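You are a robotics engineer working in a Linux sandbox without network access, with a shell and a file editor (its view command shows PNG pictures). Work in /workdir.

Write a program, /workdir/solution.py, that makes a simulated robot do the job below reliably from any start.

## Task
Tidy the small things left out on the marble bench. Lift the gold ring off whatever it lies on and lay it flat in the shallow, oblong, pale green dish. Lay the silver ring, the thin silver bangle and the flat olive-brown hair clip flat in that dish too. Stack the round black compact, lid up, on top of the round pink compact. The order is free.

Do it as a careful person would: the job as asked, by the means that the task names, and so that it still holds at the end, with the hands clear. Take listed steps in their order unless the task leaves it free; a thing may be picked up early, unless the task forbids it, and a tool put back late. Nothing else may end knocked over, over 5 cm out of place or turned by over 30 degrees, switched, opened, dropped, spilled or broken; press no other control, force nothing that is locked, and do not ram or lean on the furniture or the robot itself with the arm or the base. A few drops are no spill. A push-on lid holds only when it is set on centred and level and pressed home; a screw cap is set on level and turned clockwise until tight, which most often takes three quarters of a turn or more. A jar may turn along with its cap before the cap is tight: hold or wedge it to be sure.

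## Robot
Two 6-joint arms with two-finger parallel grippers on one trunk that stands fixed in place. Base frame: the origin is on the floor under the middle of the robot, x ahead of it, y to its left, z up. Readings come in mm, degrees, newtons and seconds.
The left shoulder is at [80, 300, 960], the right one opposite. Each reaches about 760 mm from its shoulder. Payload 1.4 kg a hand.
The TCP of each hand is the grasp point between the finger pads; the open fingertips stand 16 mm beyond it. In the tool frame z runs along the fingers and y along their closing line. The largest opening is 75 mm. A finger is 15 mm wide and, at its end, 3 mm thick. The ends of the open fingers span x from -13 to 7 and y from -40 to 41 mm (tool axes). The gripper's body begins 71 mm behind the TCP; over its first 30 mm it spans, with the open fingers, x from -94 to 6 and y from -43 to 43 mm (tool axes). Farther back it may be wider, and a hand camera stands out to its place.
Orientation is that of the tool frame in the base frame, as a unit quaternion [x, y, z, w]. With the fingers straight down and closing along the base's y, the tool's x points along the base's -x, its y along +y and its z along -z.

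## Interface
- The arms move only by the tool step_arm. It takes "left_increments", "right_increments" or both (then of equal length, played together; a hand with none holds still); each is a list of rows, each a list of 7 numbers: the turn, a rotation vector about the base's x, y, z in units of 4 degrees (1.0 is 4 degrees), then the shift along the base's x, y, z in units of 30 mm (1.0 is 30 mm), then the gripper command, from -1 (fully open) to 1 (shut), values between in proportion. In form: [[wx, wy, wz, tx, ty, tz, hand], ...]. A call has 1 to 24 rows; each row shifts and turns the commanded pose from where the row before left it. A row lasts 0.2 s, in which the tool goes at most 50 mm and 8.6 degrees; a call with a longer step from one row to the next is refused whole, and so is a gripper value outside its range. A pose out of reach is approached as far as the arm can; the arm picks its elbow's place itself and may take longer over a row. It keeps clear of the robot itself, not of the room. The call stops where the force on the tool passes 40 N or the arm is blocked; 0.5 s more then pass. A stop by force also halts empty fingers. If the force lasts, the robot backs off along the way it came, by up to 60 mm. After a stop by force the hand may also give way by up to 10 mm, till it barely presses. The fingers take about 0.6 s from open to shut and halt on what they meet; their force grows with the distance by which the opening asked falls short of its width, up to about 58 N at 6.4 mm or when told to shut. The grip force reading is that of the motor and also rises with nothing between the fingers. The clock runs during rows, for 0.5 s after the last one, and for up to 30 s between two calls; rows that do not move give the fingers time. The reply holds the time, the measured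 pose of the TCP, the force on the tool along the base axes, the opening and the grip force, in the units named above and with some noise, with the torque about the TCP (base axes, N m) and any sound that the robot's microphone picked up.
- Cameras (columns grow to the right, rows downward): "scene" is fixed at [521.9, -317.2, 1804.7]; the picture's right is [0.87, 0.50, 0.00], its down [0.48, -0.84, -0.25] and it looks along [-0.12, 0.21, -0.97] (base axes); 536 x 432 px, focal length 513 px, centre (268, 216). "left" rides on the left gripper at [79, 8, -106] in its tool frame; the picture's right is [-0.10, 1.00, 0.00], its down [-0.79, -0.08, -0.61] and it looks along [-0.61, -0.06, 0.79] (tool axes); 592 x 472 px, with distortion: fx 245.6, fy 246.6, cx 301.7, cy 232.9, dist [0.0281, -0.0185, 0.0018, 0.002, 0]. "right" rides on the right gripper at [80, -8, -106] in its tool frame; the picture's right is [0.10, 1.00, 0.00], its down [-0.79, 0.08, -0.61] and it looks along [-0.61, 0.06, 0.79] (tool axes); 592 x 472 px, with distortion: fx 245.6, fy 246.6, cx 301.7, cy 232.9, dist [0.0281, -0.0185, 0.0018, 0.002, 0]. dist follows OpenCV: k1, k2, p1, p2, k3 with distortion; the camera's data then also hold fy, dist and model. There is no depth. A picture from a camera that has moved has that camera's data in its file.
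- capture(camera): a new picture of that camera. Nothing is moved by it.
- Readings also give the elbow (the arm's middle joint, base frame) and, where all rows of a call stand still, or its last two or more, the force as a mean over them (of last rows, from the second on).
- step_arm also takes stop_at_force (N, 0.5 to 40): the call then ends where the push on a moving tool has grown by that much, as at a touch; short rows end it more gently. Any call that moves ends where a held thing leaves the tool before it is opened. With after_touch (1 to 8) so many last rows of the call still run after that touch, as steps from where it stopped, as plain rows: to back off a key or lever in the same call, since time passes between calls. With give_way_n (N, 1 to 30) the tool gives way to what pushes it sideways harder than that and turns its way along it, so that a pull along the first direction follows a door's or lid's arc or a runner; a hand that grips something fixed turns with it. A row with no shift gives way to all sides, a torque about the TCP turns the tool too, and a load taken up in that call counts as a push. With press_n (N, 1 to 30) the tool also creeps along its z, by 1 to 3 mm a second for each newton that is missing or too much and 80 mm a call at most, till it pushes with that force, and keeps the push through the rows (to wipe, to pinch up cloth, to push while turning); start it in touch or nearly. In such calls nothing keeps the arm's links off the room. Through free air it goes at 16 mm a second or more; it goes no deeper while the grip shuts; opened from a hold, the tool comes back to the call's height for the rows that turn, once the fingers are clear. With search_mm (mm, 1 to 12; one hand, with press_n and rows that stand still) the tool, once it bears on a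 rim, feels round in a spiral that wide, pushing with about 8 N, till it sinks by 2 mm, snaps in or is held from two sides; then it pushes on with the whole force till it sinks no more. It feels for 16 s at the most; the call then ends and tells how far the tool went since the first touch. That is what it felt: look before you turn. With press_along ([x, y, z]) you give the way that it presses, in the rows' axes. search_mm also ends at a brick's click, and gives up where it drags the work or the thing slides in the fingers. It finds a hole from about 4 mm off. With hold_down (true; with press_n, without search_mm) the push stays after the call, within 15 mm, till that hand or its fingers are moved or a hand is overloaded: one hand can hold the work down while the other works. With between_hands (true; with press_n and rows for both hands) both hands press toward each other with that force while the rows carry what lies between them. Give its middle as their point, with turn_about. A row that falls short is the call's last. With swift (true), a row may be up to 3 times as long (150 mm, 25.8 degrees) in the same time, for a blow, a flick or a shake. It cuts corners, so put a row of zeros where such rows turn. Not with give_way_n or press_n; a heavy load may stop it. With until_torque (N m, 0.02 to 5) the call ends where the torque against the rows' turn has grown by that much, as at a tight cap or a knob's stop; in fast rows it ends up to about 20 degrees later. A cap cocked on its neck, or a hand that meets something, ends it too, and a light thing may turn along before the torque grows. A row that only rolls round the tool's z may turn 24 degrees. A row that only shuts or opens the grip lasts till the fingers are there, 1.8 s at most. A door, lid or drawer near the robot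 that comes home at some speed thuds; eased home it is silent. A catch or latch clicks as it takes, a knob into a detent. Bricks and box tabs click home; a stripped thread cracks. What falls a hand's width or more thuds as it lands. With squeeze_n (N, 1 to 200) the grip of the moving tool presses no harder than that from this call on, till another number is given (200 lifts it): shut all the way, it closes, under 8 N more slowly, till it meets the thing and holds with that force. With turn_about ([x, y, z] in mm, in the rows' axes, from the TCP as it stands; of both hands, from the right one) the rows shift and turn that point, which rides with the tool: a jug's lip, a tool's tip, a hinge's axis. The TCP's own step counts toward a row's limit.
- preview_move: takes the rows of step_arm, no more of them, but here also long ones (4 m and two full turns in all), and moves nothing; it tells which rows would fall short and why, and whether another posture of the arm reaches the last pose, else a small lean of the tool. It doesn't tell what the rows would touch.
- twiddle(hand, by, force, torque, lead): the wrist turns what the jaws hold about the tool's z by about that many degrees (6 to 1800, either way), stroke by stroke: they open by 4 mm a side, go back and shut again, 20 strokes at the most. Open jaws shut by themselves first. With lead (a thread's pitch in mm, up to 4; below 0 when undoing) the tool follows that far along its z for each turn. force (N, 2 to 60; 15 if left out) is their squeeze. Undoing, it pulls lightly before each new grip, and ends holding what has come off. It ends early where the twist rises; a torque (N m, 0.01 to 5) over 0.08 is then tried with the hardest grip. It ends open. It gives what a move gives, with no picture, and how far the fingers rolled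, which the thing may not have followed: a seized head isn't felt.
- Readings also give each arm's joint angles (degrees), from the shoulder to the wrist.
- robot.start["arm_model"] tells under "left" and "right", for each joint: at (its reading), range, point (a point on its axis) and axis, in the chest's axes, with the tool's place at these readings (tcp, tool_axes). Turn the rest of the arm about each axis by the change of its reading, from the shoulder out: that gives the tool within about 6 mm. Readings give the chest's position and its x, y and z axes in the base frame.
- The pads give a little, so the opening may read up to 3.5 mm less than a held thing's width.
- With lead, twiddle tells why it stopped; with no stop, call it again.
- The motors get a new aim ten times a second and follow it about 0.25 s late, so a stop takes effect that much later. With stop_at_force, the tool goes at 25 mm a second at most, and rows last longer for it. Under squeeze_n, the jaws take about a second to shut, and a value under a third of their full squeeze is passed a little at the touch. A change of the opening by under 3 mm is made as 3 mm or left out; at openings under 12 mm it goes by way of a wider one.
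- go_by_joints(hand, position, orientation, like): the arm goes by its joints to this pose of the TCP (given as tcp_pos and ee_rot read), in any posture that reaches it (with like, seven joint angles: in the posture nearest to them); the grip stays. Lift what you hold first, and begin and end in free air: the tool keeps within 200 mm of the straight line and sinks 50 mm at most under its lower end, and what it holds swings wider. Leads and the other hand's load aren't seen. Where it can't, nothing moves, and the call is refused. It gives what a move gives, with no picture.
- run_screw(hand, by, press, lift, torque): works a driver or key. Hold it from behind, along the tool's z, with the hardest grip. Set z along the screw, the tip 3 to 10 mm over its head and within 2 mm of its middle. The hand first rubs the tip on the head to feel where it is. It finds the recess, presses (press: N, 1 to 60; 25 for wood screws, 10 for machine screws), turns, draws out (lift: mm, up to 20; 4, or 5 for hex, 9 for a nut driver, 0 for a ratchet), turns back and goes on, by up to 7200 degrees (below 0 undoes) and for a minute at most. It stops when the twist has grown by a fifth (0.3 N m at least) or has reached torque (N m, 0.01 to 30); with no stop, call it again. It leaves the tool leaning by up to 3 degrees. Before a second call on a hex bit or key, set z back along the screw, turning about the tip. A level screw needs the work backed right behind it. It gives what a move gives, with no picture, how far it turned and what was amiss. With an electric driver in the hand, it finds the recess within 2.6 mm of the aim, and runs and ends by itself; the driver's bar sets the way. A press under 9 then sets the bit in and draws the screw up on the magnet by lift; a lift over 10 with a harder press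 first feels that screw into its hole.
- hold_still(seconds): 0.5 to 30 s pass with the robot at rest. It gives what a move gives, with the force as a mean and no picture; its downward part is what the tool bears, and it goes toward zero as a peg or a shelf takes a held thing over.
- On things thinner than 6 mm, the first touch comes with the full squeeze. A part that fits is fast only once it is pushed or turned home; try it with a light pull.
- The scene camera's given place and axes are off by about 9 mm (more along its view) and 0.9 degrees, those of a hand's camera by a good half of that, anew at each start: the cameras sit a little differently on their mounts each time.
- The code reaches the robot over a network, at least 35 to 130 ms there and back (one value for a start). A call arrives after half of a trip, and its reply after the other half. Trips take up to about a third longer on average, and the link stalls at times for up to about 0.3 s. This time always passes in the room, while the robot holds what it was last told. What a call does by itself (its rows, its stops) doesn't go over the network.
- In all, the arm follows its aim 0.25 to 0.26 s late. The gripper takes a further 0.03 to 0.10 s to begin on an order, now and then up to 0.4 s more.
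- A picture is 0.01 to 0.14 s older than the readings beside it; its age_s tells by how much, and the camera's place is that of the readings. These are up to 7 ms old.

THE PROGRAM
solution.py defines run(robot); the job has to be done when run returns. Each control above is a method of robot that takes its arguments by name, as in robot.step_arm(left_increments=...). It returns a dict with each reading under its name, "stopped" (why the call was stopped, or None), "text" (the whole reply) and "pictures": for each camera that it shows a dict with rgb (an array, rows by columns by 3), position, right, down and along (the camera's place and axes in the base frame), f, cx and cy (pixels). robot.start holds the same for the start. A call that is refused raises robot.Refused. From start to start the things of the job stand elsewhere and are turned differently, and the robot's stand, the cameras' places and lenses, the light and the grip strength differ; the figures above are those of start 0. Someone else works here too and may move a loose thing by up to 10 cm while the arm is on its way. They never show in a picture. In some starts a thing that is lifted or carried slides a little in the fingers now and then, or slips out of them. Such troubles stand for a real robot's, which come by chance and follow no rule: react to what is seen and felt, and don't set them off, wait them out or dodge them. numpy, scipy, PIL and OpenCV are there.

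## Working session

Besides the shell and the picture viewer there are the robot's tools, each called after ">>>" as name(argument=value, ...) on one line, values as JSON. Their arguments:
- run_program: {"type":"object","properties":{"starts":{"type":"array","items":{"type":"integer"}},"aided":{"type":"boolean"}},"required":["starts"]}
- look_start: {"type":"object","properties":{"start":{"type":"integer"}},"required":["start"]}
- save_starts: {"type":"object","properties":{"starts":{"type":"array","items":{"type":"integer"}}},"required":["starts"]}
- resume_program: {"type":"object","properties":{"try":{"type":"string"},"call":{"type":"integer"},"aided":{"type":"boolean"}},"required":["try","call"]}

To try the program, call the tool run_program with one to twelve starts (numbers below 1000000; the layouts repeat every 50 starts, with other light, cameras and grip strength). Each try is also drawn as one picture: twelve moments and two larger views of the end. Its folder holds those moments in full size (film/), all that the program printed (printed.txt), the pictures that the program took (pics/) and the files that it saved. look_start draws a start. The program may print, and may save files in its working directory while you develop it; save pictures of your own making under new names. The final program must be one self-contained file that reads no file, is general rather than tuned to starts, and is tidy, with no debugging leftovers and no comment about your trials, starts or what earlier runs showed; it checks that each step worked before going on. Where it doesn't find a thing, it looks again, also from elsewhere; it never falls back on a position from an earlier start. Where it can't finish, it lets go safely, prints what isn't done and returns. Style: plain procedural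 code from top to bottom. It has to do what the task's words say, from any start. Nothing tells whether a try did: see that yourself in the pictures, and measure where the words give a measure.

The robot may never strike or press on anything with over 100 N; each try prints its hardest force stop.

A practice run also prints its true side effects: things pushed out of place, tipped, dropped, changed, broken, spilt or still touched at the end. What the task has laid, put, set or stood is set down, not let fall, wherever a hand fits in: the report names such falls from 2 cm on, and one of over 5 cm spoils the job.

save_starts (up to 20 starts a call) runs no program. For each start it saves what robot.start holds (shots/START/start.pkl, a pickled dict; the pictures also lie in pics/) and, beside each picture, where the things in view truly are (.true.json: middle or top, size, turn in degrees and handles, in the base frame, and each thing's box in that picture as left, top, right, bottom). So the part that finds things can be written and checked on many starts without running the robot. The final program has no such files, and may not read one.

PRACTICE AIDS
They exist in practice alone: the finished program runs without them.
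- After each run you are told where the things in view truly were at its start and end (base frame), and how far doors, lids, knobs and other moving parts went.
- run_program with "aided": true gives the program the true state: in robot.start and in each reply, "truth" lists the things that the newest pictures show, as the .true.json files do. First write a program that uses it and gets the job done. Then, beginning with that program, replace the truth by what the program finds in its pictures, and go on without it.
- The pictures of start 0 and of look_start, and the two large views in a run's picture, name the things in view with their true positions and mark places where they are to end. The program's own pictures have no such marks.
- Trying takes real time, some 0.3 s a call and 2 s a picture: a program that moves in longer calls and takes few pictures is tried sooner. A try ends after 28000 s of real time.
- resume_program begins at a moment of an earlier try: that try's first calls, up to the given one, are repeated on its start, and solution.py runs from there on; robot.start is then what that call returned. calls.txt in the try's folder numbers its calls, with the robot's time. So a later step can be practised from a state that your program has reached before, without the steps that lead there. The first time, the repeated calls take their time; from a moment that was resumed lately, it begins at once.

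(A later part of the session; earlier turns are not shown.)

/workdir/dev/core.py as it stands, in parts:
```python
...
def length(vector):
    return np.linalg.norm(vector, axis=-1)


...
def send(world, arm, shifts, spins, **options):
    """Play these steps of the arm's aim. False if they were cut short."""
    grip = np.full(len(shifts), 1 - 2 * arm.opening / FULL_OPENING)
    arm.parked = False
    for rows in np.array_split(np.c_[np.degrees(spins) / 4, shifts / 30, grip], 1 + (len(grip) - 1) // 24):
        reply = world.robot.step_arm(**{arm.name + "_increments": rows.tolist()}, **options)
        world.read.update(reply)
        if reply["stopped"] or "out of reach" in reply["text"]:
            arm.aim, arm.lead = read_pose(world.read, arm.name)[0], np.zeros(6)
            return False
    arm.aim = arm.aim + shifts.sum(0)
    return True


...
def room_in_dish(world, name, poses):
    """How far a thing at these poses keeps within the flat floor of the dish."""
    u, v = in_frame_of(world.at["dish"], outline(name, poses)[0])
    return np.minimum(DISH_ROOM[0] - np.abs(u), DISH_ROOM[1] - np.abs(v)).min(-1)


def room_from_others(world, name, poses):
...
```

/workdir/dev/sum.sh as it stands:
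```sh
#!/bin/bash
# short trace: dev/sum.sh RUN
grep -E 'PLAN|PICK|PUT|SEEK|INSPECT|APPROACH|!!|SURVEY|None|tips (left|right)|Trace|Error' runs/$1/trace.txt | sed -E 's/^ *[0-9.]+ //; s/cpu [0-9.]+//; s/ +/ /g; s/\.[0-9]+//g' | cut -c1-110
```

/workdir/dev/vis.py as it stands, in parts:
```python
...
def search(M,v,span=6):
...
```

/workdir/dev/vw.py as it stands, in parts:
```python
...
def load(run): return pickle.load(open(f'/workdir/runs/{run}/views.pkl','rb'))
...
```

>>> run_program(starts=[7,8,9,10,14,19], aided=true)

```text
start 7: the program ran to its end; ended at 272 s after 180 calls; force stops 0; side effects: none; picture: runs/015_start7/film.png
truly, at the start (base frame, mm): gold ring middle [400.0, 30.0, 871.0], turned -90.0 degrees; jewellery dish top [515.0, -30.0, 854.0], turned -90.0 degrees; silver ring middle [422.0, -155.0, 853.0], turned 79.0 degrees; bangle middle [429.0, -344.0, 854.0], turned 146.0 degrees; hair clip middle [374.0, 179.0, 854.0], turned -107.0 degrees; powder compact middle [516.0, 266.0, 855.0], turned -88.0 degrees; powder compact middle [400.0, 30.0, 855.0], turned -90.0 degrees; hair clip jaw middle [373.0, 176.0, 857.0], turned to -0.0 degrees (shut 0.0, open 28.0); compact lid middle [400.0, 30.0, 865.0], turned to -0.0 degrees (shut 0.0, open 115.0); sponge middle [670.0, -260.0, 866.0]; jewellery dish middle [515.0, -30.0, 858.0], turned -90.0 degrees; face cloth middle [707.0, -442.0, 853.0], its own corners [[608.0, -338.0, 853.0], [602.0, -536.0, 853.0], [801.0, -542.0, 853.0], [807.0, -345.0, 853.0]], 100% lying open; compact lid middle [516.0, 266.0, 865.0], turned to -0.0 degrees (shut 0.0, open 115.0); rechargeable battery middle [772.0, -212.0, 875.0], turned 50.0 degrees; dental drawer middle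 [517.0, -615.0, 697.0], slid to 0.0 (shut 0.0, open 336.0); rechargeable battery middle [798.0, -312.0, 875.0], turned 120.0 degrees
truly, at the end (base frame, mm): gold ring middle [532.0, -12.0, 857.0], turned -73.0 degrees; jewellery dish top [515.0, -30.0, 854.0], turned -90.0 degrees; silver ring middle [519.0, -64.0, 857.0], turned 85.0 degrees; bangle middle [516.0, -60.0, 858.0], turned -166.0 degrees; hair clip middle [520.0, 17.0, 858.0], turned -175.0 degrees; powder compact middle [399.0, 28.0, 873.0], turned -130.0 degrees; powder compact middle [401.0, 30.0, 855.0], turned -90.0 degrees; Sunday lid middle [447.0, 596.0, 876.0], turned to -0.0 degrees (shut 0.0, open 120.0); Saturday lid middle [447.0, 631.0, 876.0], turned to -0.0 degrees (shut 0.0, open 120.0); Friday lid middle [447.0, 665.0, 876.0], turned to -0.0 degrees (shut 0.0, open 120.0); Thursday lid middle [447.0, 700.0, 876.0], turned to -0.0 degrees (shut 0.0, open 120.0); weekly pill organiser middle [450.0, 700.0, 862.0], turned -90.0 degrees; Wednesday lid middle [447.0, 735.0, 876.0], turned to -0.0 degrees (shut 0.0, open 120.0); Tuesday lid middle [447.0, 769.0, 876.0], turned to -0.0 degrees (shut 0.0, open 120.0); Monday lid middle [447.0, 804.0, 876.0], turned to -0.0 degrees (shut 0.0, open 120.0)
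truly, parts that move: hair clip jaw turns from 0 (shut) to 28 (open) degrees: -0 at the start, -0 to -0 on the way, -0 at the end; compact lid turns from 0 (shut) to 115 (open) degrees: -0 at the start, -0 to -0 on the way, -0 at the end; compact lid turns from 0 (shut) to 115 (open) degrees: -0 at the start, -0 to -0 on the way, -0 at the end; dental drawer slides from 0 (shut) to 336 (open) mm: 0 at the start, 0 to 0 on the way, 0 at the end; Sunday lid turns from 0 (shut) to 120 (open) degrees: -0 at the start, -0 to -0 on the way, -0 at the end; Saturday lid turns from 0 (shut) to 120 (open) degrees: -0 at the start, -0 to -0 on the way, -0 at the end; compact lid turns from 0 (shut) to 115 (open) degrees: -0 at the start, -0 to -0 on the way, 0 at the end; Friday lid turns from 0 (shut) to 120 (open) degrees: -0 at the start, -0 to -0 on the way, -0 at the end
All five things are in their places.

start 8: the program ran to its end; ended at 291 s after 176 calls; force stops 0; side effects: none; picture: runs/015_start8/film.png
truly, at the start (base frame, mm): gold ring middle [450.0, 30.0, 871.0], turned -90.0 degrees; jewellery dish top [565.0, -30.0, 854.0], turned -90.0 degrees; silver ring middle [458.0, -182.0, 853.0], turned 64.0 degrees; bangle middle [601.0, -273.0, 854.0], turned 93.0 degrees; hair clip middle [449.0, 235.0, 854.0], turned -42.0 degrees; powder compact middle [561.0, 236.0, 855.0], turned 19.0 degrees; powder compact middle [450.0, 30.0, 855.0], turned -90.0 degrees; hair clip jaw middle [451.0, 233.0, 857.0], turned to -0.0 degrees (shut 0.0, open 28.0); compact lid middle [450.0, 30.0, 865.0], turned to -0.0 degrees (shut 0.0, open 115.0); jewellery dish middle [565.0, -30.0, 858.0], turned -90.0 degrees; compact lid middle [561.0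, 236.0, 865.0], turned to -0.0 degrees (shut 0.0, open 115.0); sponge middle [720.0, -260.0, 866.0]; face cloth middle [757.0, -442.0, 853.0], its own corners [[658.0, -338.0, 853.0], [652.0, -536.0, 853.0], [851.0, -542.0, 853.0], [857.0, -345.0, 853.0]], 100% lying open; dental drawer middle [567.0, -615.0, 697.0], slid to 0.0 (shut 0.0, open 336.0); mixing cup middle [700.0, 170.0, 885.0], turned -90.0 degrees; rechargeable battery middle [822.0, -212.0, 875.0], turned 50.0 degrees
truly, at the end (base frame, mm): gold ring middle [588.0, -10.0, 857.0], turned -85.0 degrees; jewellery dish top [565.0, -30.0, 854.0], turned -90.0 degrees; silver ring middle [564.0, -59.0, 857.0], turned 72.0 degrees; bangle middle [564.0, -57.0, 858.0], turned 135.0 degrees; hair clip middle [558.0, 17.0, 858.0], turned 1.0 degrees; powder compact middle [450.0, 28.0, 873.0], turned -8.0 degrees; powder compact middle [451.0, 30.0, 855.0], turned -90.0 degrees
truly, parts that move: hair clip jaw turns from 0 (shut) to 28 (open) degrees: -0 at the start, -0 to -0 on the way, -0 at the end; compact lid turns from 0 (shut) to 115 (open) degrees: -0 at the start, -0 to -0 on the way, -0 at the end; compact lid turns from 0 (shut) to 115 (open) degrees: -0 at the start, -0 to -0 on the way, -0 at the end; dental drawer slides from 0 (shut) to 336 (open) mm: 0 at the start, 0 to 0 on the way, 0 at the end; compact lid turns from 0 (shut) to 115 (open) degrees: -0 at the start, -0 to -0 on the way, -0 at the end; Sunday lid turns from 0 (shut) to 120 (open) degrees: -0 at the start, -0 to -0 on the way, -0 at the end; hand wash bottle pump slides from 0 (shut) to 12 (open) mm: -0 at the start, -0 to -0 on the way, -0 at the end; electric toothbrush button slides from 0 (shut) to 2 (open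) mm: -0 at the start, -0 to -0 on the way, -0 at the end
All five things are in their places.

start 9: the program ran to its end; ended at 261 s after 168 calls; force stops 0; side effects: none; picture: runs/015_start9/film.png
truly, at the start (base frame, mm): gold ring middle [400.0, -20.0, 871.0], turned -90.0 degrees; jewellery dish top [515.0, -80.0, 854.0], turned -90.0 degrees; silver ring middle [398.0, -280.0, 853.0], turned 124.0 degrees; bangle middle [410.0, -136.0, 854.0], turned 95.0 degrees; hair clip middle [389.0, 145.0, 854.0], turned -164.0 degrees; powder compact middle [537.0, 127.0, 855.0], turned -5.0 degrees; powder compact middle [400.0, -20.0, 855.0], turned -90.0 degrees; hair clip jaw middle [386.0, 144.0, 857.0], turned to -0.0 degrees (shut 0.0, open 28.0); compact lid middle [400.0, -20.0, 865.0], turned to -0.0 degrees (shut 0.0, open 115.0); jewellery dish middle [515.0, -80.0, 858.0], turned -90.0 degrees; compact lid middle [537.0, 127.0, 865.0], turned to -0.0 degrees (shut 0.0, open 115.0); mixing cup middle [650.0, 120.0, 885.0], turned -90.0 degrees; travel bottle cap middle [660.0, 230.0, 968.0], turned -80.0 degrees; sponge middle [670.0, -310.0, 866.0]; travel bottle middle [660.0, 230.0, 911.0], turned -80.0 degrees
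truly, at the end (base frame, mm): gold ring middle [497.0, -61.0, 857.0], turned -41.0 degrees; jewellery dish top [515.0, -80.0, 854.0], turned -90.0 degrees; silver ring middle [519.0, -113.0, 857.0], turned 143.0 degrees; bangle middle [519.0, -109.0, 858.0], turned 123.0 degrees; hair clip middle [513.0, -34.0, 858.0], turned 179.0 degrees; powder compact middle [399.0, -20.0, 873.0], turned -28.0 degrees; powder compact middle [401.0, -20.0, 855.0], turned -90.0 degrees
truly, parts that move: hair clip jaw turns from 0 (shut) to 28 (open) degrees: -0 at the start, -0 to -0 on the way, -0 at the end; compact lid turns from 0 (shut) to 115 (open) degrees: -0 at the start, -0 to -0 on the way, -0 at the end; compact lid turns from 0 (shut) to 115 (open) degrees: -0 at the start, -0 to -0 on the way, -0 at the end; Sunday lid turns from 0 (shut) to 120 (open) degrees: -0 at the start, -0 to -0 on the way, -0 at the end; Saturday lid turns from 0 (shut) to 120 (open) degrees: -0 at the start, -0 to -0 on the way, -0 at the end; hand wash bottle pump slides from 0 (shut) to 12 (open) mm: -0 at the start, -0 to -0 on the way, -0 at the end; compact lid turns from 0 (shut) to 115 (open) degrees: -0 at the start, -0 to -0 on the way, -0 at the end; electric toothbrush button slides from 0 (shut) to 2 (open) mm: -0 at the start, -0 to -0 on the way, -0 at the end
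All five things are in their places.

start 10: the program ran to its end; ended at 285 s after 181 calls; force stops 0; side effects: none; picture: runs/015_start10/film.png
truly, at the start (base frame, mm): gold ring middle [400.0, -20.0, 871.0], turned -90.0 degrees; jewellery dish top [515.0, -80.0, 854.0], turned -90.0 degrees; silver ring middle [366.0, -184.0, 853.0], turned 174.0 degrees; bangle middle [617.0, -220.0, 854.0], turned 92.0 degrees; hair clip middle [451.0, 198.0, 854.0], turned 25.0 degrees; powder compact middle [435.0, 110.0, 855.0], turned -81.0 degrees; powder compact middle [400.0, -20.0, 855.0], turned -90.0 degrees; compact lid middle [435.0, 110.0, 865.0], turned to -0.0 degrees (shut 0.0, open 115.0); compact lid middle [400.0, -20.0, 865.0], turned to -0.0 degrees (shut 0.0, open 115.0); hair clip jaw middle [453.0, 199.0, 857.0], turned to -0.0 degrees (shut 0.0, open 28.0); jewellery dish middle [515.0, -80.0, 858.0], turned -90.0 degrees; mixing cup middle [650.0, 120.0, 885.0], turned -90.0 degrees; travel bottle cap middle [660.0, 230.0, 968.0], turned -80.0 degrees; sponge middle [670.0, -310.0, 866.0]; travel bottle middle [660.0, 230.0, 911.0], turned -80.0 degrees
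truly, at the end (base frame, mm): gold ring middle [496.0, -56.0, 857.0], turned -41.0 degrees; jewellery dish top [515.0, -80.0, 854.0], turned -90.0 degrees; silver ring middle [521.0, -106.0, 857.0], turned 176.0 degrees; bangle middle [518.0, -105.0, 858.0], turned 152.0 degrees; hair clip middle [506.0, -33.0, 858.0], turned -6.0 degrees; powder compact middle [400.0, -17.0, 873.0], turned -99.0 degrees; powder compact middle [402.0, -18.0, 855.0], turned -90.0 degrees
truly, parts that move: compact lid turns from 0 (shut) to 115 (open) degrees: -0 at the start, -0 to -0 on the way, -0 at the end; compact lid turns from 0 (shut) to 115 (open) degrees: -0 at the start, -0 to -0 on the way, -0 at the end; hair clip jaw turns from 0 (shut) to 28 (open) degrees: -0 at the start, -0 to -0 on the way, -0 at the end; Sunday lid turns from 0 (shut) to 120 (open) degrees: -0 at the start, -0 to -0 on the way, -0 at the end; hand wash bottle pump slides from 0 (shut) to 12 (open) mm: -0 at the start, -0 to -0 on the way, -0 at the end; electric toothbrush button slides from 0 (shut) to 2 (open) mm: -0 at the start, -0 to -0 on the way, -0 at the end; Saturday lid turns from 0 (shut) to 120 (open) degrees: -0 at the start, -0 to -0 on the way, -0 at the end; Friday lid turns from 0 (shut) to 120 (open) degrees: -0 at the start, -0 to -0 on the way, -0 at the end
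All five things are in their places.

start 14: the program ran to its end; ended at 284 s after 177 calls; force stops 0; side effects: none; picture: runs/015_start14/film.png
truly, at the start (base frame, mm): gold ring middle [550.0, 30.0, 871.0], turned -90.0 degrees; jewellery dish top [665.0, -30.0, 854.0], turned -90.0 degrees; silver ring middle [578.0, -129.0, 853.0], turned -173.0 degrees; bangle middle [646.0, -345.0, 854.0], turned 149.0 degrees; hair clip middle [525.0, 258.0, 854.0], turned -105.0 degrees; powder compact middle [663.0, 287.0, 855.0], turned 76.0 degrees; powder compact middle [550.0, 30.0, 855.0], turned -90.0 degrees; compact lid middle [550.0, 30.0, 865.0], turned to -0.0 degrees (shut 0.0, open 115.0); hair clip jaw middle [524.0, 255.0, 857.0], turned to -0.0 degrees (shut 0.0, open 28.0)
truly, at the end (base frame, mm): gold ring middle [643.0, -9.0, 857.0], turned -88.0 degrees; jewellery dish top [665.0, -30.0, 854.0], turned -90.0 degrees; silver ring middle [661.0, -51.0, 857.0], turned -168.0 degrees; bangle middle [665.0, -57.0, 858.0], turned 176.0 degrees; hair clip middle [660.0, 14.0, 858.0], turned 170.0 degrees; powder compact middle [550.0, 28.0, 873.0], turned 48.0 degrees; powder compact middle [550.0, 30.0, 855.0], turned -90.0 degrees; Sunday lid middle [597.0, 596.0, 876.0], turned to -0.0 degrees (shut 0.0, open 120.0)
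truly, parts that move: compact lid turns from 0 (shut) to 115 (open) degrees: -0 at the start, -0 to -0 on the way, -0 at the end; hair clip jaw turns from 0 (shut) to 28 (open) degrees: -0 at the start, -0 to -0 on the way, -0 at the end; Sunday lid turns from 0 (shut) to 120 (open) degrees: -0 at the start, -0 to -0 on the way, -0 at the end; compact lid turns from 0 (shut) to 115 (open) degrees: -0 at the start, -0 to -0 on the way, -0 at the end; compact lid turns from 0 (shut) to 115 (open) degrees: -0 at the start, -0 to -0 on the way, -0 at the end; hand wash bottle pump slides from 0 (shut) to 12 (open) mm: -0 at the start, -0 to -0 on the way, -0 at the end; dental drawer slides from 0 (shut) to 336 (open) mm: 0 at the start, 0 to 0 on the way, 0 at the end; Saturday lid turns from 0 (shut) to 120 (open) degrees: -0 at the start, -0 to -0 on the way, -0 at the end
All five things are in their places.

start 19: the program ran to its end; ended at 268 s after 168 calls; force stops 0; side effects: none; picture: runs/015_start19/film.png
truly, at the start (base frame, mm): gold ring middle [550.0, 130.0, 871.0], turned -90.0 degrees; jewellery dish top [665.0, 70.0, 854.0], turned -90.0 degrees; silver ring middle [495.0, -27.0, 853.0], turned -131.0 degrees; bangle middle [536.0, -186.0, 854.0], turned 32.0 degrees; hair clip middle [650.0, 330.0, 854.0], turned 142.0 degrees; powder compact middle [541.0, 233.0, 855.0], turned 41.0 degrees; powder compact middle [550.0, 130.0, 855.0], turned -90.0 degrees; compact lid middle [541.0, 233.0, 865.0], turned to -0.0 degrees (shut 0.0, open 115.0); compact lid middle [550.0, 130.0, 865.0], turned to -0.0 degrees (shut 0.0, open 115.0); dental drawer middle [667.0, -515.0, 697.0], slid to 0.0 (shut 0.0, open 336.0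); hair clip jaw middle [648.0, 332.0, 857.0], turned to -0.0 degrees (shut 0.0, open 28.0); jewellery dish middle [665.0, 70.0, 858.0], turned -90.0 degrees; sponge middle [820.0, -160.0, 866.0]
truly, at the end (base frame, mm): gold ring middle [642.0, 46.0, 857.0], turned -115.0 degrees; jewellery dish top [665.0, 70.0, 854.0], turned -90.0 degrees; silver ring middle [663.0, 91.0, 857.0], turned -112.0 degrees; bangle middle [665.0, 91.0, 858.0], turned 89.0 degrees; hair clip middle [660.0, 15.0, 858.0], turned 176.0 degrees; powder compact middle [549.0, 129.0, 873.0], turned 29.0 degrees; powder compact middle [550.0, 130.0, 855.0], turned -90.0 degrees
truly, parts that move: compact lid turns from 0 (shut) to 115 (open) degrees: -0 at the start, -0 to -0 on the way, -0 at the end; compact lid turns from 0 (shut) to 115 (open) degrees: -0 at the start, -0 to -0 on the way, -0 at the end; dental drawer slides from 0 (shut) to 336 (open) mm: 0 at the start, 0 to 0 on the way, 0 at the end; hair clip jaw turns from 0 (shut) to 28 (open) degrees: -0 at the start, -0 to -0 on the way, -0 at the end; compact lid turns from 0 (shut) to 115 (open) degrees: -0 at the start, -0 to -0 on the way, -0 at the end; body care cupboard door turns from 0 (shut) to 95 (open) degrees: 0 at the start, 0 to 0 on the way, 0 at the end; compact lid turns from 0 (shut) to 115 (open) degrees: -0 at the start, -0 to -0 on the way, -0 at the end; compact lid turns from 0 (shut) to 115 (open) degrees: 0 at the start, 0 to 0 on the way, 0 at the end
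All five things are in their places.
```

```bash
cd /workdir; ls runs/015_start19 runs/015_start19/film; ls runs/015_start19/pics | tail -5; for s in 7 8 9 10 14 19; do echo == $s; bash dev/sum.sh 015_start$s | grep -v -E 'PICK .* True|PUT .* True|tips |missing \[\]|PLAN.*cost [0-9] '; done
```

```text
runs/015_start19:
calls.txt
film
film.png
pics
printed.txt
solution.py
trace.txt
views.pkl

runs/015_start19/film:
00_0s.png
01_19s.png
02_38s.png
03_57s.png
04_76s.png
05_94s.png
06_119s.png
07_141s.png
08_168s.png
09_197s.png
10_234s.png
11_268s.png
192_left.png
195_left.json
195_left.png
199_left.json
199_left.png
== 7
c142 find black v22 None near [529 263 850 0d]
c142 APPROACH failed black
c147 SEEK black [498 353 850 0d]
== 8
== 9
== 10
c143 find black v22 None near [443 106 850 0d]
c143 APPROACH failed black
c148 SEEK black [528 77 850 0d]
== 14
c16 PLAN bangle right cost 15 lean 52 w 66 in 0 pick -5 place [653 -60 854 22d] h 22 
c44 PLAN clip left cost 25 lean 49 w 12 in 16 pick 437 place [650 4 854 -189d] h -9 
c78 PLAN silver right cost 11 lean 52 w 23 in 0 pick 18 place [653 -60 854 22d] h 22 
c108 PLAN gold right cost 42 lean 52 w 22 in 0 pick 34 place [631 -14 854 36d] h 36 
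== 19
c18 PLAN bangle left cost 22 lean 52 w 66 in 0 pick -47 place [642 88 854 10d] h 10 
c47 PLAN clip left cost 14 lean 52 w 12 in 0 pick 685 place [641 19 854 -188d] h -8 
c105 PLAN gold left cost 30 lean 46 w 22 in 0 pick -20 place [624 43 854 -42d] h -42 
```

```bash
cd /workdir; cat > dev/chk.py <<'E'
# end-state margins and anomalies of aided dev runs: chk.py RUNNO
from lib import *; import re,os
for p in sorted(glob.glob(f'/workdir/runs/{sys.argv[1]}_start*'),key=lambda p:int(p.split('start')[1])):
    run=os.path.basename(p); D=load(run); last={}; comp=[]
    for n,k,r,T in D['calls']:
        for t in T or []:
            if 'centre' in t and t['name']!='powder compact': last[t['name']]=t
        c=[t for t in T or [] if t['name']=='powder compact']
        if len(c)==2: comp=c
    tr=open(p+'/trace.txt').read(); s=run[4:]
    if last:
        P=lambda t:np.array([*t['centre'],np.radians(t['yaw'])]); K=dict(bangle='bangle',clip='hair clip',silver='silver ring',gold='gold ring')
        w=SimpleNamespace(at={'dish':P(last['jewellery dish']),**{a:P(last[b]) for a,b in K.items()}})
        s+=' '+' '.join('%s %.0f/%.0f%s'%(a[0],room_in_dish(w,a,w.at[a][None])[0],room_from_others(w,a,w.at[a][None])[0],'' if last[b]['tilt']<2 and last[b]['centre'][2]<859.5 else ' TILT%d z%d'%(last[b]['tilt'],last[b]['centre'][2])) for a,b in K.items())
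        s+=' stack %.1f dz %.0f'%(length((P(comp[0])-P(comp[1]))[:2]),abs(P(comp[0])[2]-P(comp[1])[2]))
    fits=[float(x) for x in re.findall(r' fit (\S+)',tr)]; F=max(length(np.array(r[h+'_force'])) for n,k,r,T in D['calls'] if n=='step_arm' for h in('left','right'))
    s+=' | fit %.2f F %.0f'%(min(fits),F)
    ev=[re.sub(r'\s+',' ',l[6:])[:34] for l in tr.split('\n') if re.search(r'!!|SEEK|False$|PICK \w+ False|failed|NONE|Error|RELAY',l)]
    print(s,*[e.replace('stopped in row','stop') for e in ev if 'SEEK' not in e or 'None' in e],sep=' ; ')
E
python3 dev/chk.py 014; python3 dev/chk.py 015
```

```text
start0 b 4/3 c 4/5 s 29/15 g 10/4 stack 5.7 dz 18 | fit 0.78 F 12 ; c156 !! stop 7 (left han ; c157 PUT black False ; c176 !! stop 7 (left han ; c177 PUT black False
start1 b 5/4 c 5/11 s 23/15 g 10/4 stack 3.6 dz 18 | fit 0.71 F 13 ; c148 APPROACH failed black
start2 b 6/13 c 4/5 s 26/16 g 6/5 stack 4.1 dz 18 | fit 0.68 F 13
start3 b 5/8 c 9/5 s 24/12 g 3/5 stack 2.2 dz 18 | fit 0.69 F 12 ; c33 !! stop 5 (right han ; c33 PUT bangle False
start5 b 5/7 c 11/7 s 27/16 g 5/7 stack 2.2 dz 18 | fit 0.66 F 11
start6 b 2/8 c 8/14 s 20/14 g 8/9 stack 2.2 dz 18 | fit 0.72 F 14
start7 b 2/6 c 5/13 s 20/14 g 12/7 stack 2.8 dz 18 | fit 0.77 F 12 ; c142 APPROACH failed black
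start8 b 5/8 c 3/11 s 24/17 g 6/9 stack 2.2 dz 18 | fit 0.86 F 13
start9 b 3/8 c 8/10 s 21/15 g 11/9 stack 2.0 dz 18 | fit 0.78 F 13
start10 b 4/9 c 1/7 s 23/16 g 10/7 stack 2.2 dz 18 | fit 0.76 F 9 ; c143 APPROACH failed black
start14 b 5/8 c 5/8 s 25/12 g 7/8 stack 2.0 dz 18 | fit 0.81 F 12
start19 b 7/6 c 2/13 s 27/17 g 6/7 stack 1.4 dz 18 | fit 0.69 F 14
```

>>> run_program(starts=[11,12,13,15,16,17,18,54], aided=true)

```text
start 11: the program ran to its end; ended at 266 s after 166 calls; force stops 0; side effects: none; picture: runs/016_start11/film.png
truly, at the start (base frame, mm): gold ring middle [450.0, 30.0, 871.0], turned -90.0 degrees; jewellery dish top [565.0, -30.0, 854.0], turned -90.0 degrees; silver ring middle [407.0, -143.0, 853.0], turned 74.0 degrees; bangle middle [573.0, -335.0, 854.0], turned 173.0 degrees; hair clip middle [550.0, 82.0, 854.0], turned 3.0 degrees; powder compact middle [515.0, 268.0, 855.0], turned -18.0 degrees; powder compact middle [450.0, 30.0, 855.0], turned -90.0 degrees; compact lid middle [450.0, 30.0, 865.0], turned to -0.0 degrees (shut 0.0, open 115.0); hair clip jaw middle [553.0, 82.0, 857.0], turned to -0.0 degrees (shut 0.0, open 28.0); compact lid middle [515.0, 268.0, 865.0], turned to -0.0 degrees (shut 0.0, open 115.0); jewellery dish middle [565.0, -30.0, 858.0], turned -90.0 degrees
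truly, at the end (base frame, mm): gold ring middle [595.0, -16.0, 857.0], turned -84.0 degrees; jewellery dish top [568.0, -32.0, 854.0], turned -91.0 degrees; silver ring middle [558.0, -55.0, 857.0], turned 76.0 degrees; bangle middle [562.0, -56.0, 858.0], turned -140.0 degrees; hair clip middle [562.0, 14.0, 858.0], turned -1.0 degrees; powder compact middle [449.0, 31.0, 873.0], turned -47.0 degrees; powder compact middle [451.0, 32.0, 855.0], turned -90.0 degrees
truly, parts that move: compact lid turns from 0 (shut) to 115 (open) degrees: -0 at the start, -0 to -0 on the way, -0 at the end; hair clip jaw turns from 0 (shut) to 28 (open) degrees: -0 at the start, -0 to -0 on the way, -0 at the end; compact lid turns from 0 (shut) to 115 (open) degrees: -0 at the start, -0 to -0 on the way, -0 at the end; compact lid turns from 0 (shut) to 115 (open) degrees: -0 at the start, -0 to -0 on the way, -0 at the end; hand wash bottle pump slides from 0 (shut) to 12 (open) mm: -0 at the start, -0 to -0 on the way, -0 at the end; Sunday lid turns from 0 (shut) to 120 (open) degrees: -0 at the start, -0 to -0 on the way, -0 at the end; Saturday lid turns from 0 (shut) to 120 (open) degrees: -0 at the start, -0 to -0 on the way, -0 at the end; Friday lid turns from 0 (shut) to 120 (open) degrees: -0 at the start, -0 to -0 on the way, -0 at the end
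All five things are in their places.

start 12: the program ran to its end; ended at 332 s after 207 calls; force stops 0; side effects: none; picture: runs/016_start12/film.png
truly, at the start (base frame, mm): gold ring middle [450.0, 30.0, 871.0], turned -90.0 degrees; jewellery dish top [565.0, -30.0, 854.0], turned -90.0 degrees; silver ring middle [568.0, -139.0, 853.0], turned -116.0 degrees; bangle middle [537.0, -317.0, 854.0], turned -30.0 degrees; hair clip middle [452.0, 233.0, 854.0], turned -92.0 degrees; powder compact middle [454.0, 134.0, 855.0], turned 66.0 degrees; powder compact middle [450.0, 30.0, 855.0], turned -90.0 degrees; hair clip jaw middle [452.0, 230.0, 857.0], turned to -0.0 degrees (shut 0.0, open 28.0); compact lid middle [454.0, 134.0, 865.0], turned to -0.0 degrees (shut 0.0, open 115.0); compact lid middle [450.0, 30.0, 865.0], turned to -0.0 degrees (shut 0.0, open 115.0); jewellery dish middle [565.0, -30.0, 858.0], turned -90.0 degrees; Sunday lid middle [497.0, 596.0, 876.0], turned to -0.0 degrees (shut 0.0, open 120.0); travel bottle cap middle [710.0, 280.0, 968.0], turned -80.0 degrees; Saturday lid middle [497.0, 631.0, 876.0], turned to -0.0 degrees (shut 0.0, open 120.0); travel bottle middle [710.0, 280.0, 911.0], turned -80.0 degrees; Friday lid middle [497.0, 665.0, 876.0], turned to -0.0 degrees (shut 0.0, open 120.0)
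truly, at the end (base frame, mm): gold ring middle [588.0, -8.0, 857.0], turned -109.0 degrees; jewellery dish top [565.0, -30.0, 854.0], turned -90.0 degrees; silver ring middle [561.0, -55.0, 857.0], turned -108.0 degrees; bangle middle [562.0, -54.0, 858.0], turned 16.0 degrees; hair clip middle [542.0, 15.0, 867.0], turned 12.0 degrees; powder compact middle [450.0, 31.0, 873.0], turned 54.0 degrees; powder compact middle [453.0, 31.0, 855.0], turned -90.0 degrees; weekly pill organiser middle [500.0, 700.0, 862.0], turned -90.0 degrees
truly, parts that move: hair clip jaw turns from 0 (shut) to 28 (open) degrees: -0 at the start, -0 to 5.1 on the way, -0 at the end; compact lid turns from 0 (shut) to 115 (open) degrees: -0 at the start, -0 to -0 on the way, -0 at the end; compact lid turns from 0 (shut) to 115 (open) degrees: -0 at the start, -0 to -0 on the way, -0 at the end; Sunday lid turns from 0 (shut) to 120 (open) degrees: -0 at the start, -0 to -0 on the way, -0 at the end; Saturday lid turns from 0 (shut) to 120 (open) degrees: -0 at the start, -0 to -0 on the way, -0 at the end; Friday lid turns from 0 (shut) to 120 (open) degrees: -0 at the start, -0 to -0 on the way, -0 at the end; Thursday lid turns from 0 (shut) to 120 (open) degrees: -0 at the start, -0 to -0 on the way, -0 at the end; Wednesday lid turns from 0 (shut) to 120 (open) degrees: -0 at the start, -0 to -0 on the way, -0 at the end
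All five things are in their places.

start 13: the program ran to its end; ended at 272 s after 170 calls; force stops 0; side effects: none; picture: runs/016_start13/film.png
truly, at the start (base frame, mm): gold ring middle [450.0, 80.0, 871.0], turned -90.0 degrees; jewellery dish top [565.0, 20.0, 854.0], turned -90.0 degrees; silver ring middle [524.0, -139.0, 853.0], turned -90.0 degrees; bangle middle [601.0, -195.0, 854.0], turned 145.0 degrees; hair clip middle [473.0, 264.0, 854.0], turned 70.0 degrees; powder compact middle [555.0, 225.0, 855.0], turned 168.0 degrees; powder compact middle [450.0, 80.0, 855.0], turned -90.0 degrees; compact lid middle [450.0, 80.0, 865.0], turned to -0.0 degrees (shut 0.0, open 115.0); hair clip jaw middle [474.0, 266.0, 857.0], turned to -0.0 degrees (shut 0.0, open 28.0); sponge middle [720.0, -210.0, 866.0]; jewellery dish middle [565.0, 20.0, 858.0], turned -90.0 degrees; compact lid middle [555.0, 225.0, 865.0], turned to -0.0 degrees (shut 0.0, open 115.0); dental drawer middle [567.0, -565.0, 697.0], slid to 0.0 (shut 0.0, open 336.0); face cloth middle [757.0, -392.0, 853.0], its own corners [[658.0, -288.0, 853.0], [652.0, -486.0, 853.0], [851.0, -492.0, 853.0], [857.0, -295.0, 853.0]], 100% lying open
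truly, at the end (base frame, mm): gold ring middle [547.0, 42.0, 857.0], turned -150.0 degrees; jewellery dish top [565.0, 20.0, 854.0], turned -90.0 degrees; silver ring middle [565.0, -5.0, 857.0], turned -79.0 degrees; bangle middle [563.0, -5.0, 858.0], turned -177.0 degrees; hair clip middle [563.0, 66.0, 858.0], turned -7.0 degrees; powder compact middle [450.0, 77.0, 873.0], turned 148.0 degrees; powder compact middle [451.0, 79.0, 855.0], turned -90.0 degrees; Sunday lid middle [497.0, 646.0, 876.0], turned to -0.0 degrees (shut 0.0, open 120.0); weekly pill organiser middle [500.0, 750.0, 862.0], turned -90.0 degrees
truly, parts that move: compact lid turns from 0 (shut) to 115 (open) degrees: -0 at the start, -0 to -0 on the way, -0 at the end; hair clip jaw turns from 0 (shut) to 28 (open) degrees: -0 at the start, -0 to -0 on the way, -0 at the end; compact lid turns from 0 (shut) to 115 (open) degrees: -0 at the start, -0 to -0 on the way, -0 at the end; dental drawer slides from 0 (shut) to 336 (open) mm: 0 at the start, 0 to 0 on the way, 0 at the end; Sunday lid turns from 0 (shut) to 120 (open) degrees: -0 at the start, -0 to -0 on the way, -0 at the end; compact lid turns from 0 (shut) to 115 (open) degrees: -0 at the start, -0 to -0 on the way, -0 at the end; hand wash bottle pump slides from 0 (shut) to 12 (open) mm: -0 at the start, -0 to -0 on the way, -0 at the end; Saturday lid turns from 0 (shut) to 120 (open) degrees: -0 at the start, -0 to -0 on the way, -0 at the end
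All five things are in their places.

start 15: the program ran to its end; ended at 278 s after 173 calls; force stops 0; side effects: none; picture: runs/016_start15/film.png
truly, at the start (base frame, mm): gold ring middle [450.0, 30.0, 871.0], turned -90.0 degrees; jewellery dish top [565.0, -30.0, 854.0], turned -90.0 degrees; silver ring middle [399.0, -127.0, 853.0], turned -91.0 degrees; bangle middle [535.0, -257.0, 854.0], turned 5.0 degrees; hair clip middle [465.0, 250.0, 854.0], turned 90.0 degrees; powder compact middle [543.0, 234.0, 855.0], turned 45.0 degrees; powder compact middle [450.0, 30.0, 855.0], turned -90.0 degrees; compact lid middle [450.0, 30.0, 865.0], turned to -0.0 degrees (shut 0.0, open 115.0); hair clip jaw middle [465.0, 253.0, 857.0], turned to -0.0 degrees (shut 0.0, open 28.0); compact lid middle [543.0, 234.0, 865.0], turned to -0.0 degrees (shut 0.0, open 115.0); jewellery dish middle [565.0, -30.0, 858.0], turned -90.0 degrees
truly, at the end (base frame, mm): gold ring middle [590.0, -8.0, 857.0], turned -85.0 degrees; jewellery dish top [565.0, -30.0, 854.0], turned -90.0 degrees; silver ring middle [574.0, -59.0, 857.0], turned -94.0 degrees; bangle middle [569.0, -55.0, 858.0], turned 46.0 degrees; hair clip middle [557.0, 16.0, 858.0], turned -179.0 degrees; powder compact middle [450.0, 31.0, 873.0], turned 17.0 degrees; powder compact middle [452.0, 30.0, 855.0], turned -90.0 degrees
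truly, parts that move: compact lid turns from 0 (shut) to 115 (open) degrees: -0 at the start, -0 to -0 on the way, -0 at the end; hair clip jaw turns from 0 (shut) to 28 (open) degrees: -0 at the start, -0 to -0 on the way, -0 at the end; compact lid turns from 0 (shut) to 115 (open) degrees: -0 at the start, -0 to -0 on the way, -0 at the end; compact lid turns from 0 (shut) to 115 (open) degrees: -0 at the start, -0 to -0 on the way, -0 at the end; Sunday lid turns from 0 (shut) to 120 (open) degrees: -0 at the start, -0 to -0 on the way, -0 at the end; hand wash bottle pump slides from 0 (shut) to 12 (open) mm: -0 at the start, -0 to -0 on the way, -0 at the end; Saturday lid turns from 0 (shut) to 120 (open) degrees: -0 at the start, -0 to -0 on the way, -0 at the end; Friday lid turns from 0 (shut) to 120 (open) degrees: -0 at the start, -0 to -0 on the way, -0 at the end
All five things are in their places.

start 16: the program ran to its end; ended at 284 s after 170 calls; force stops 0; side effects: none; picture: runs/016_start16/film.png
truly, at the start (base frame, mm): gold ring middle [450.0, 30.0, 871.0], turned -90.0 degrees; jewellery dish top [565.0, -30.0, 854.0], turned -90.0 degrees; silver ring middle [472.0, -220.0, 853.0], turned -61.0 degrees; bangle middle [566.0, -352.0, 854.0], turned 170.0 degrees; hair clip middle [436.0, 261.0, 854.0], turned 66.0 degrees; powder compact middle [572.0, 154.0, 855.0], turned 40.0 degrees; powder compact middle [450.0, 30.0, 855.0], turned -90.0 degrees; hair clip jaw middle [437.0, 263.0, 857.0], turned to -0.0 degrees (shut 0.0, open 28.0); compact lid middle [450.0, 30.0, 865.0], turned to -0.0 degrees (shut 0.0, open 115.0); jewellery dish middle [565.0, -30.0, 858.0], turned -90.0 degrees; compact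 lid middle [572.0, 154.0, 865.0], turned to -0.0 degrees (shut 0.0, open 115.0); Sunday lid middle [497.0, 596.0, 876.0], turned to -0.0 degrees (shut 0.0, open 120.0); travel bottle cap middle [710.0, 280.0, 968.0], turned -80.0 degrees; Saturday lid middle [497.0, 631.0, 876.0], turned to -0.0 degrees (shut 0.0, open 120.0); travel bottle middle [710.0, 280.0, 911.0], turned -80.0 degrees; Friday lid middle [497.0, 665.0, 876.0], turned to -0.0 degrees (shut 0.0, open 120.0)
truly, at the end (base frame, mm): gold ring middle [588.0, -15.0, 857.0], turned -83.0 degrees; jewellery dish top [565.0, -30.0, 854.0], turned -90.0 degrees; silver ring middle [561.0, -58.0, 857.0], turned -47.0 degrees; bangle middle [561.0, -58.0, 858.0], turned -139.0 degrees; hair clip middle [563.0, 18.0, 858.0], turned 0.0 degrees; powder compact middle [452.0, 28.0, 873.0], turned 22.0 degrees; powder compact middle [451.0, 31.0, 855.0], turned -90.0 degrees; weekly pill organiser middle [500.0, 700.0, 862.0], turned -90.0 degrees
truly, parts that move: hair clip jaw turns from 0 (shut) to 28 (open) degrees: -0 at the start, -0 to -0 on the way, -0 at the end; compact lid turns from 0 (shut) to 115 (open) degrees: -0 at the start, -0 to -0 on the way, -0 at the end; compact lid turns from 0 (shut) to 115 (open) degrees: -0 at the start, -0 to -0 on the way, -0 at the end; Sunday lid turns from 0 (shut) to 120 (open) degrees: -0 at the start, -0 to -0 on the way, -0 at the end; Saturday lid turns from 0 (shut) to 120 (open) degrees: -0 at the start, -0 to -0 on the way, -0 at the end; Friday lid turns from 0 (shut) to 120 (open) degrees: -0 at the start, -0 to -0 on the way, -0 at the end; compact lid turns from 0 (shut) to 115 (open) degrees: -0 at the start, -0 to -0 on the way, -0 at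 the end; Thursday lid turns from 0 (shut) to 120 (open) degrees: -0 at the start, -0 to -0 on the way, -0 at the end
All five things are in their places.

start 17: the program ran to its end; ended at 269 s after 172 calls; force stops 0; side effects: none; picture: runs/016_start17/film.png
truly, at the start (base frame, mm): gold ring middle [450.0, 30.0, 871.0], turned -90.0 degrees; jewellery dish top [565.0, -30.0, 854.0], turned -90.0 degrees; silver ring middle [412.0, -58.0, 853.0], turned -102.0 degrees; bangle middle [544.0, -169.0, 854.0], turned 157.0 degrees; hair clip middle [557.0, 89.0, 854.0], turned 180.0 degrees; powder compact middle [507.0, 243.0, 855.0], turned -123.0 degrees; powder compact middle [450.0, 30.0, 855.0], turned -90.0 degrees; compact lid middle [450.0, 30.0, 865.0], turned to -0.0 degrees (shut 0.0, open 115.0); jewellery dish middle [565.0, -30.0, 858.0], turned -90.0 degrees; sponge middle [720.0, -260.0, 866.0]; compact lid middle [507.0, 243.0, 865.0], turned to -0.0 degrees (shut 0.0, open 115.0); hair clip jaw middle [554.0, 89.0, 857.0], turned to -0.0 degrees (shut 0.0, open 28.0); face cloth middle [757.0, -442.0, 853.0], its own corners [[658.0, -338.0, 853.0], [652.0, -536.0, 853.0], [851.0, -542.0, 853.0], [857.0, -345.0, 853.0]], 100% lying open; dental drawer middle [567.0, -615.0, 697.0], slid to 0.0 (shut 0.0, open 336.0); rechargeable battery middle [822.0, -212.0, 875.0], turned 50.0 degrees
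truly, at the end (base frame, mm): gold ring middle [589.0, -13.0, 857.0], turned -84.0 degrees; jewellery dish top [565.0, -30.0, 854.0], turned -90.0 degrees; silver ring middle [565.0, -61.0, 857.0], turned -118.0 degrees; bangle middle [562.0, -57.0, 858.0], turned -173.0 degrees; hair clip middle [560.0, 19.0, 858.0], turned 180.0 degrees; powder compact middle [449.0, 29.0, 873.0], turned -150.0 degrees; powder compact middle [450.0, 31.0, 855.0], turned -90.0 degrees; Sunday lid middle [497.0, 596.0, 876.0], turned to -0.0 degrees (shut 0.0, open 120.0); Saturday lid middle [497.0, 631.0, 876.0], turned to -0.0 degrees (shut 0.0, open 120.0); Friday lid middle [497.0, 665.0, 876.0], turned to -0.0 degrees (shut 0.0, open 120.0); Thursday lid middle [497.0, 700.0, 876.0], turned to -0.0 degrees (shut 0.0, open 120.0); weekly pill organiser middle [500.0, 700.0, 862.0], turned -90.0 degrees; Wednesday lid middle [497.0, 735.0, 876.0], turned to -0.0 degrees (shut 0.0, open 120.0)
truly, parts that move: compact lid turns from 0 (shut) to 115 (open) degrees: -0 at the start, -0 to -0 on the way, -0 at the end; compact lid turns from 0 (shut) to 115 (open) degrees: -0 at the start, -0 to -0 on the way, -0 at the end; hair clip jaw turns from 0 (shut) to 28 (open) degrees: -0 at the start, -0 to -0 on the way, -0 at the end; dental drawer slides from 0 (shut) to 336 (open) mm: 0 at the start, 0 to 0 on the way, 0 at the end; compact lid turns from 0 (shut) to 115 (open) degrees: -0 at the start, -0 to -0 on the way, -0 at the end; Sunday lid turns from 0 (shut) to 120 (open) degrees: -0 at the start, -0 to -0 on the way, -0 at the end; Saturday lid turns from 0 (shut) to 120 (open) degrees: -0 at the start, -0 to -0 on the way, -0 at the end; Friday lid turns from 0 (shut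) to 120 (open) degrees: -0 at the start, -0 to -0 on the way, -0 at the end
All five things are in their places.

start 18: the program ran to its end; ended at 265 s after 164 calls; force stops 0; side effects: none; picture: runs/016_start18/film.png
truly, at the start (base frame, mm): gold ring middle [400.0, 30.0, 871.0], turned -90.0 degrees; jewellery dish top [515.0, -30.0, 854.0], turned -90.0 degrees; silver ring middle [368.0, -88.0, 853.0], turned 39.0 degrees; bangle middle [472.0, -309.0, 854.0], turned -174.0 degrees; hair clip middle [357.0, 146.0, 854.0], turned -29.0 degrees; powder compact middle [463.0, 221.0, 855.0], turned 57.0 degrees; powder compact middle [400.0, 30.0, 855.0], turned -90.0 degrees; hair clip jaw middle [359.0, 145.0, 857.0], turned to -0.0 degrees (shut 0.0, open 28.0); compact lid middle [400.0, 30.0, 865.0], turned to -0.0 degrees (shut 0.0, open 115.0); compact lid middle [463.0, 221.0, 865.0], turned to -0.0 degrees (shut 0.0, open 115.0); jewellery dish middle [515.0, -30.0, 858.0], turned -90.0 degrees; sponge middle [670.0, -260.0, 866.0]; mixing cup middle [650.0, 170.0, 885.0], turned -90.0 degrees; travel bottle cap middle [660.0, 280.0, 968.0], turned -80.0 degrees
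truly, at the end (base frame, mm): gold ring middle [500.0, -6.0, 857.0], turned -132.0 degrees; jewellery dish top [515.0, -30.0, 854.0], turned -90.0 degrees; silver ring middle [518.0, -61.0, 857.0], turned 29.0 degrees; bangle middle [517.0, -55.0, 858.0], turned -132.0 degrees; hair clip middle [507.0, 16.0, 858.0], turned -2.0 degrees; powder compact middle [400.0, 29.0, 873.0], turned 29.0 degrees; powder compact middle [400.0, 28.0, 855.0], turned -90.0 degrees
truly, parts that move: hair clip jaw turns from 0 (shut) to 28 (open) degrees: -0 at the start, -0 to -0 on the way, -0 at the end; compact lid turns from 0 (shut) to 115 (open) degrees: -0 at the start, -0 to -0 on the way, -0 at the end; compact lid turns from 0 (shut) to 115 (open) degrees: -0 at the start, -0 to -0 on the way, -0 at the end; Sunday lid turns from 0 (shut) to 120 (open) degrees: -0 at the start, -0 to -0 on the way, -0 at the end; compact lid turns from 0 (shut) to 115 (open) degrees: -0 at the start, -0 to -0 on the way, -0 at the end; hand wash bottle pump slides from 0 (shut) to 12 (open) mm: -0 at the start, -0 to -0 on the way, -0 at the end; Saturday lid turns from 0 (shut) to 120 (open) degrees: -0 at the start, -0 to -0 on the way, -0 at the end; Friday lid turns from 0 (shut) to 120 (open) degrees: -0 at the start, -0 to -0 on the way, -0 at the end
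All five things are in their places.

start 54: the program ran to its end; ended at 304 s after 182 calls; force stops 0; side effects: none; picture: runs/016_start54/film.png
truly, at the start (base frame, mm): gold ring middle [550.0, 30.0, 871.0], turned -90.0 degrees; jewellery dish top [665.0, -30.0, 854.0], turned -90.0 degrees; silver ring middle [581.0, -123.0, 853.0], turned 44.0 degrees; bangle middle [531.0, -220.0, 854.0], turned 86.0 degrees; hair clip middle [519.0, 107.0, 854.0], turned 151.0 degrees; powder compact middle [657.0, 204.0, 855.0], turned 128.0 degrees; powder compact middle [550.0, 30.0, 855.0], turned -90.0 degrees; hair clip jaw middle [517.0, 108.0, 857.0], turned to -0.0 degrees (shut 0.0, open 28.0); compact lid middle [550.0, 30.0, 865.0], turned to -0.0 degrees (shut 0.0, open 115.0); jewellery dish middle [665.0, -30.0, 858.0], turned -90.0 degrees; compact lid middle [657.0, 204.0, 865.0], turned to -0.0 degrees (shut 0.0, open 115.0)
truly, at the end (base frame, mm): gold ring middle [643.0, -9.0, 857.0], turned -78.0 degrees; jewellery dish top [665.0, -30.0, 854.0], turned -90.0 degrees; silver ring middle [658.0, -49.0, 857.0], turned 48.0 degrees; bangle middle [663.0, -56.0, 858.0], turned 95.0 degrees; hair clip middle [661.0, 14.0, 858.0], turned 161.0 degrees; powder compact middle [549.0, 28.0, 873.0], turned 108.0 degrees; powder compact middle [550.0, 30.0, 855.0], turned -90.0 degrees
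truly, parts that move: hair clip jaw turns from 0 (shut) to 28 (open) degrees: -0 at the start, -0 to -0 on the way, -0 at the end; compact lid turns from 0 (shut) to 115 (open) degrees: -0 at the start, -0 to -0 on the way, -0 at the end; compact lid turns from 0 (shut) to 115 (open) degrees: -0 at the start, -0 to -0 on the way, -0 at the end; compact lid turns from 0 (shut) to 115 (open) degrees: -0 at the start, -0 to -0 on the way, -0 at the end; Sunday lid turns from 0 (shut) to 120 (open) degrees: -0 at the start, -0 to -0 on the way, -0 at the end; hand wash bottle pump slides from 0 (shut) to 12 (open) mm: -0 at the start, -0 to -0 on the way, -0 at the end; body care cupboard door turns from 0 (shut) to 95 (open) degrees: 0 at the start, 0 to 0 on the way, 0 at the end; Saturday lid turns from 0 (shut) to 120 (open) degrees: -0 at the start, -0 to -0 on the way, -0 at the end
All five things are in their places.
```

```bash
cd /workdir; python3 dev/chk.py 016; grep -n -E 'clip|touch|!!' runs/016_start12/trace.txt | cut -c1-140 | head -60
```

```text
start11 b 1/7 c 3/13 s 19/15 g 2/8 stack 2.2 dz 18 | fit 0.79 F 14
start12 b 4/8 c -13/18 TILT97 z867 s 24/18 g 6/9 stack 3.0 dz 18 | fit 0.60 F 12 ; c62 !! stop 7 (left hand ; c62 PUT clip False
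start13 b 5/5 c 8/9 s 29/17 g 11/6 stack 2.2 dz 18 | fit 0.79 F 13
start15 b 3/7 c 2/9 s 20/13 g 4/8 stack 2.2 dz 18 | fit 0.63 F 11
start16 b 3/6 c 8/16 s 25/19 g 6/7 stack 3.2 dz 18 | fit 0.62 F 12
start17 b 4/7 c 5/15 s 23/14 g 5/8 stack 2.2 dz 18 | fit 0.84 F 13
start18 b 5/7 c 2/5 s 23/13 g 14/5 stack 1.0 dz 18 | fit 0.72 F 12
start54 b 5/7 c 6/10 s 22/11 g 7/7 stack 2.2 dz 18 | fit 0.76 F 16
4:  7.2 c3   find clip v0 [443.6 234.4 850.0 268d] (1.00,1.00,1.00) ALL
37: 52.0 c27   touch 1.22 miss fwd -1.2 side -0.5 [-7.1, -0.2, 0.1]
52: 70.7 c38   touch -0.09 miss fwd 0.1 side 0.6 [-8.2, -3.0, -0.2]
61: 76.9 c43 PLAN clip left cost 8.52 lean 40 w 12.40 in 0 pick 268 place [545.7 22.9 854.0 0d] h 0  cpu 0.51
65: 92.3 c49   find clip v9 [443.6 232.7 850.0 268d] (0.97,1.00,1.00) d [0.0 -1.8]
68: 95.7 c52   find clip v10 [443.4 233.1 850.0 267d] (0.78,1.00,0.88) d [-0.1 0.4]
74:103.9 c58   touch 1.13 miss fwd -0.1 side -1.3 [3.0, 0.5, 3.3]
77:107.5 c60 PICK clip True 12.30 z 31.14
80:110.2 c62 !! stopped in row 7 (left hand): the held thing left the tool; the commanded pose is now the measured one []
83:112.5 c62 PUT clip False
91:118.9 c67   find clip v11 None  ALL
92:124.5 c69   find clip v12 None  ALL
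93:124.5 c69 SURVEY done: ['bangle'] missing ['clip'] cpu 0.23
96:131.2 c72   find clip v13 None  ALL
99:135.0 c75   find clip v14 None  ALL
102:138.8 c78   find clip v15 None  ALL
105:144.3 c81   find clip v16 [514.9 97.9 850.0 145d] (0.74,1.00,1.00) ALL
106:144.3 c81 SEEK clip [514.9 97.9 850.0 145d]
107:144.3 c81 PLAN clip left cost 5.49 lean 40 w 12.40 in 0 pick 325 place [548.3 24.8 854.0 -179d] h 1  cpu 0.35
110:149.5 c84   find clip v17 [515.1 97.6 850.0 146d] (0.66,1.00,0.97) d [0.2 -0.3]
113:152.8 c87   find clip v18 [525.1 89.4 850.0 145d] (0.75,0.86,0.98) d [10.0 -8.1]
119:161.7 c93   touch 1.97 miss fwd 0.9 side -0.6 [-3.6, 3.0, 4.1]
123:166.4 c96 PICK clip True 11.40 z 37.05
136:180.3 c106   touch -0.08 miss fwd -0.4 side 0.1 [-7.7, 4.7, 0.7]
140:185.8 c109 PUT clip True
144:186.9 c111   find clip v20 None  near [549.6 23.1 854.0 -179d]
145:186.9 c111   find clip v20 None  ALL
150:190.9 c114   find clip v21 [542.3 18.1 854.0 20d] (0.75,1.00,1.00) ALL
151:190.9 c114 SEEK clip [542.3 18.1 854.0 20d]
164:214.6 c127   touch 1.70 miss fwd -0.0 side 0.8 [-1.5, 0.0, 2.5]
180:231.3 c139   touch -0.12 miss fwd -1.8 side 0.8 [-4.8, -0.7, 0.8]
202:262.0 c158   touch 1.98 miss fwd -2.1 side 0.1 [-2.1, 1.1, 0.6]
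222:283.2 c173   touch -0.71 miss fwd 0.6 side 0.7 [-6.7, 3.7, 0.2]
252:314.5 c195   touch 0.04 miss fwd 1.7 side -0.8 [-7.5, 4.9, -1.3]
264:324.2 c203   find clip v35 [544.3 19.2 854.0 20d] (0.69,1.00,1.00) d [2.0 1.1]
272:327.2 c206 INSPECT done: ['bangle', 'clip', 'silver', 'gold', 'black'] missing []
```

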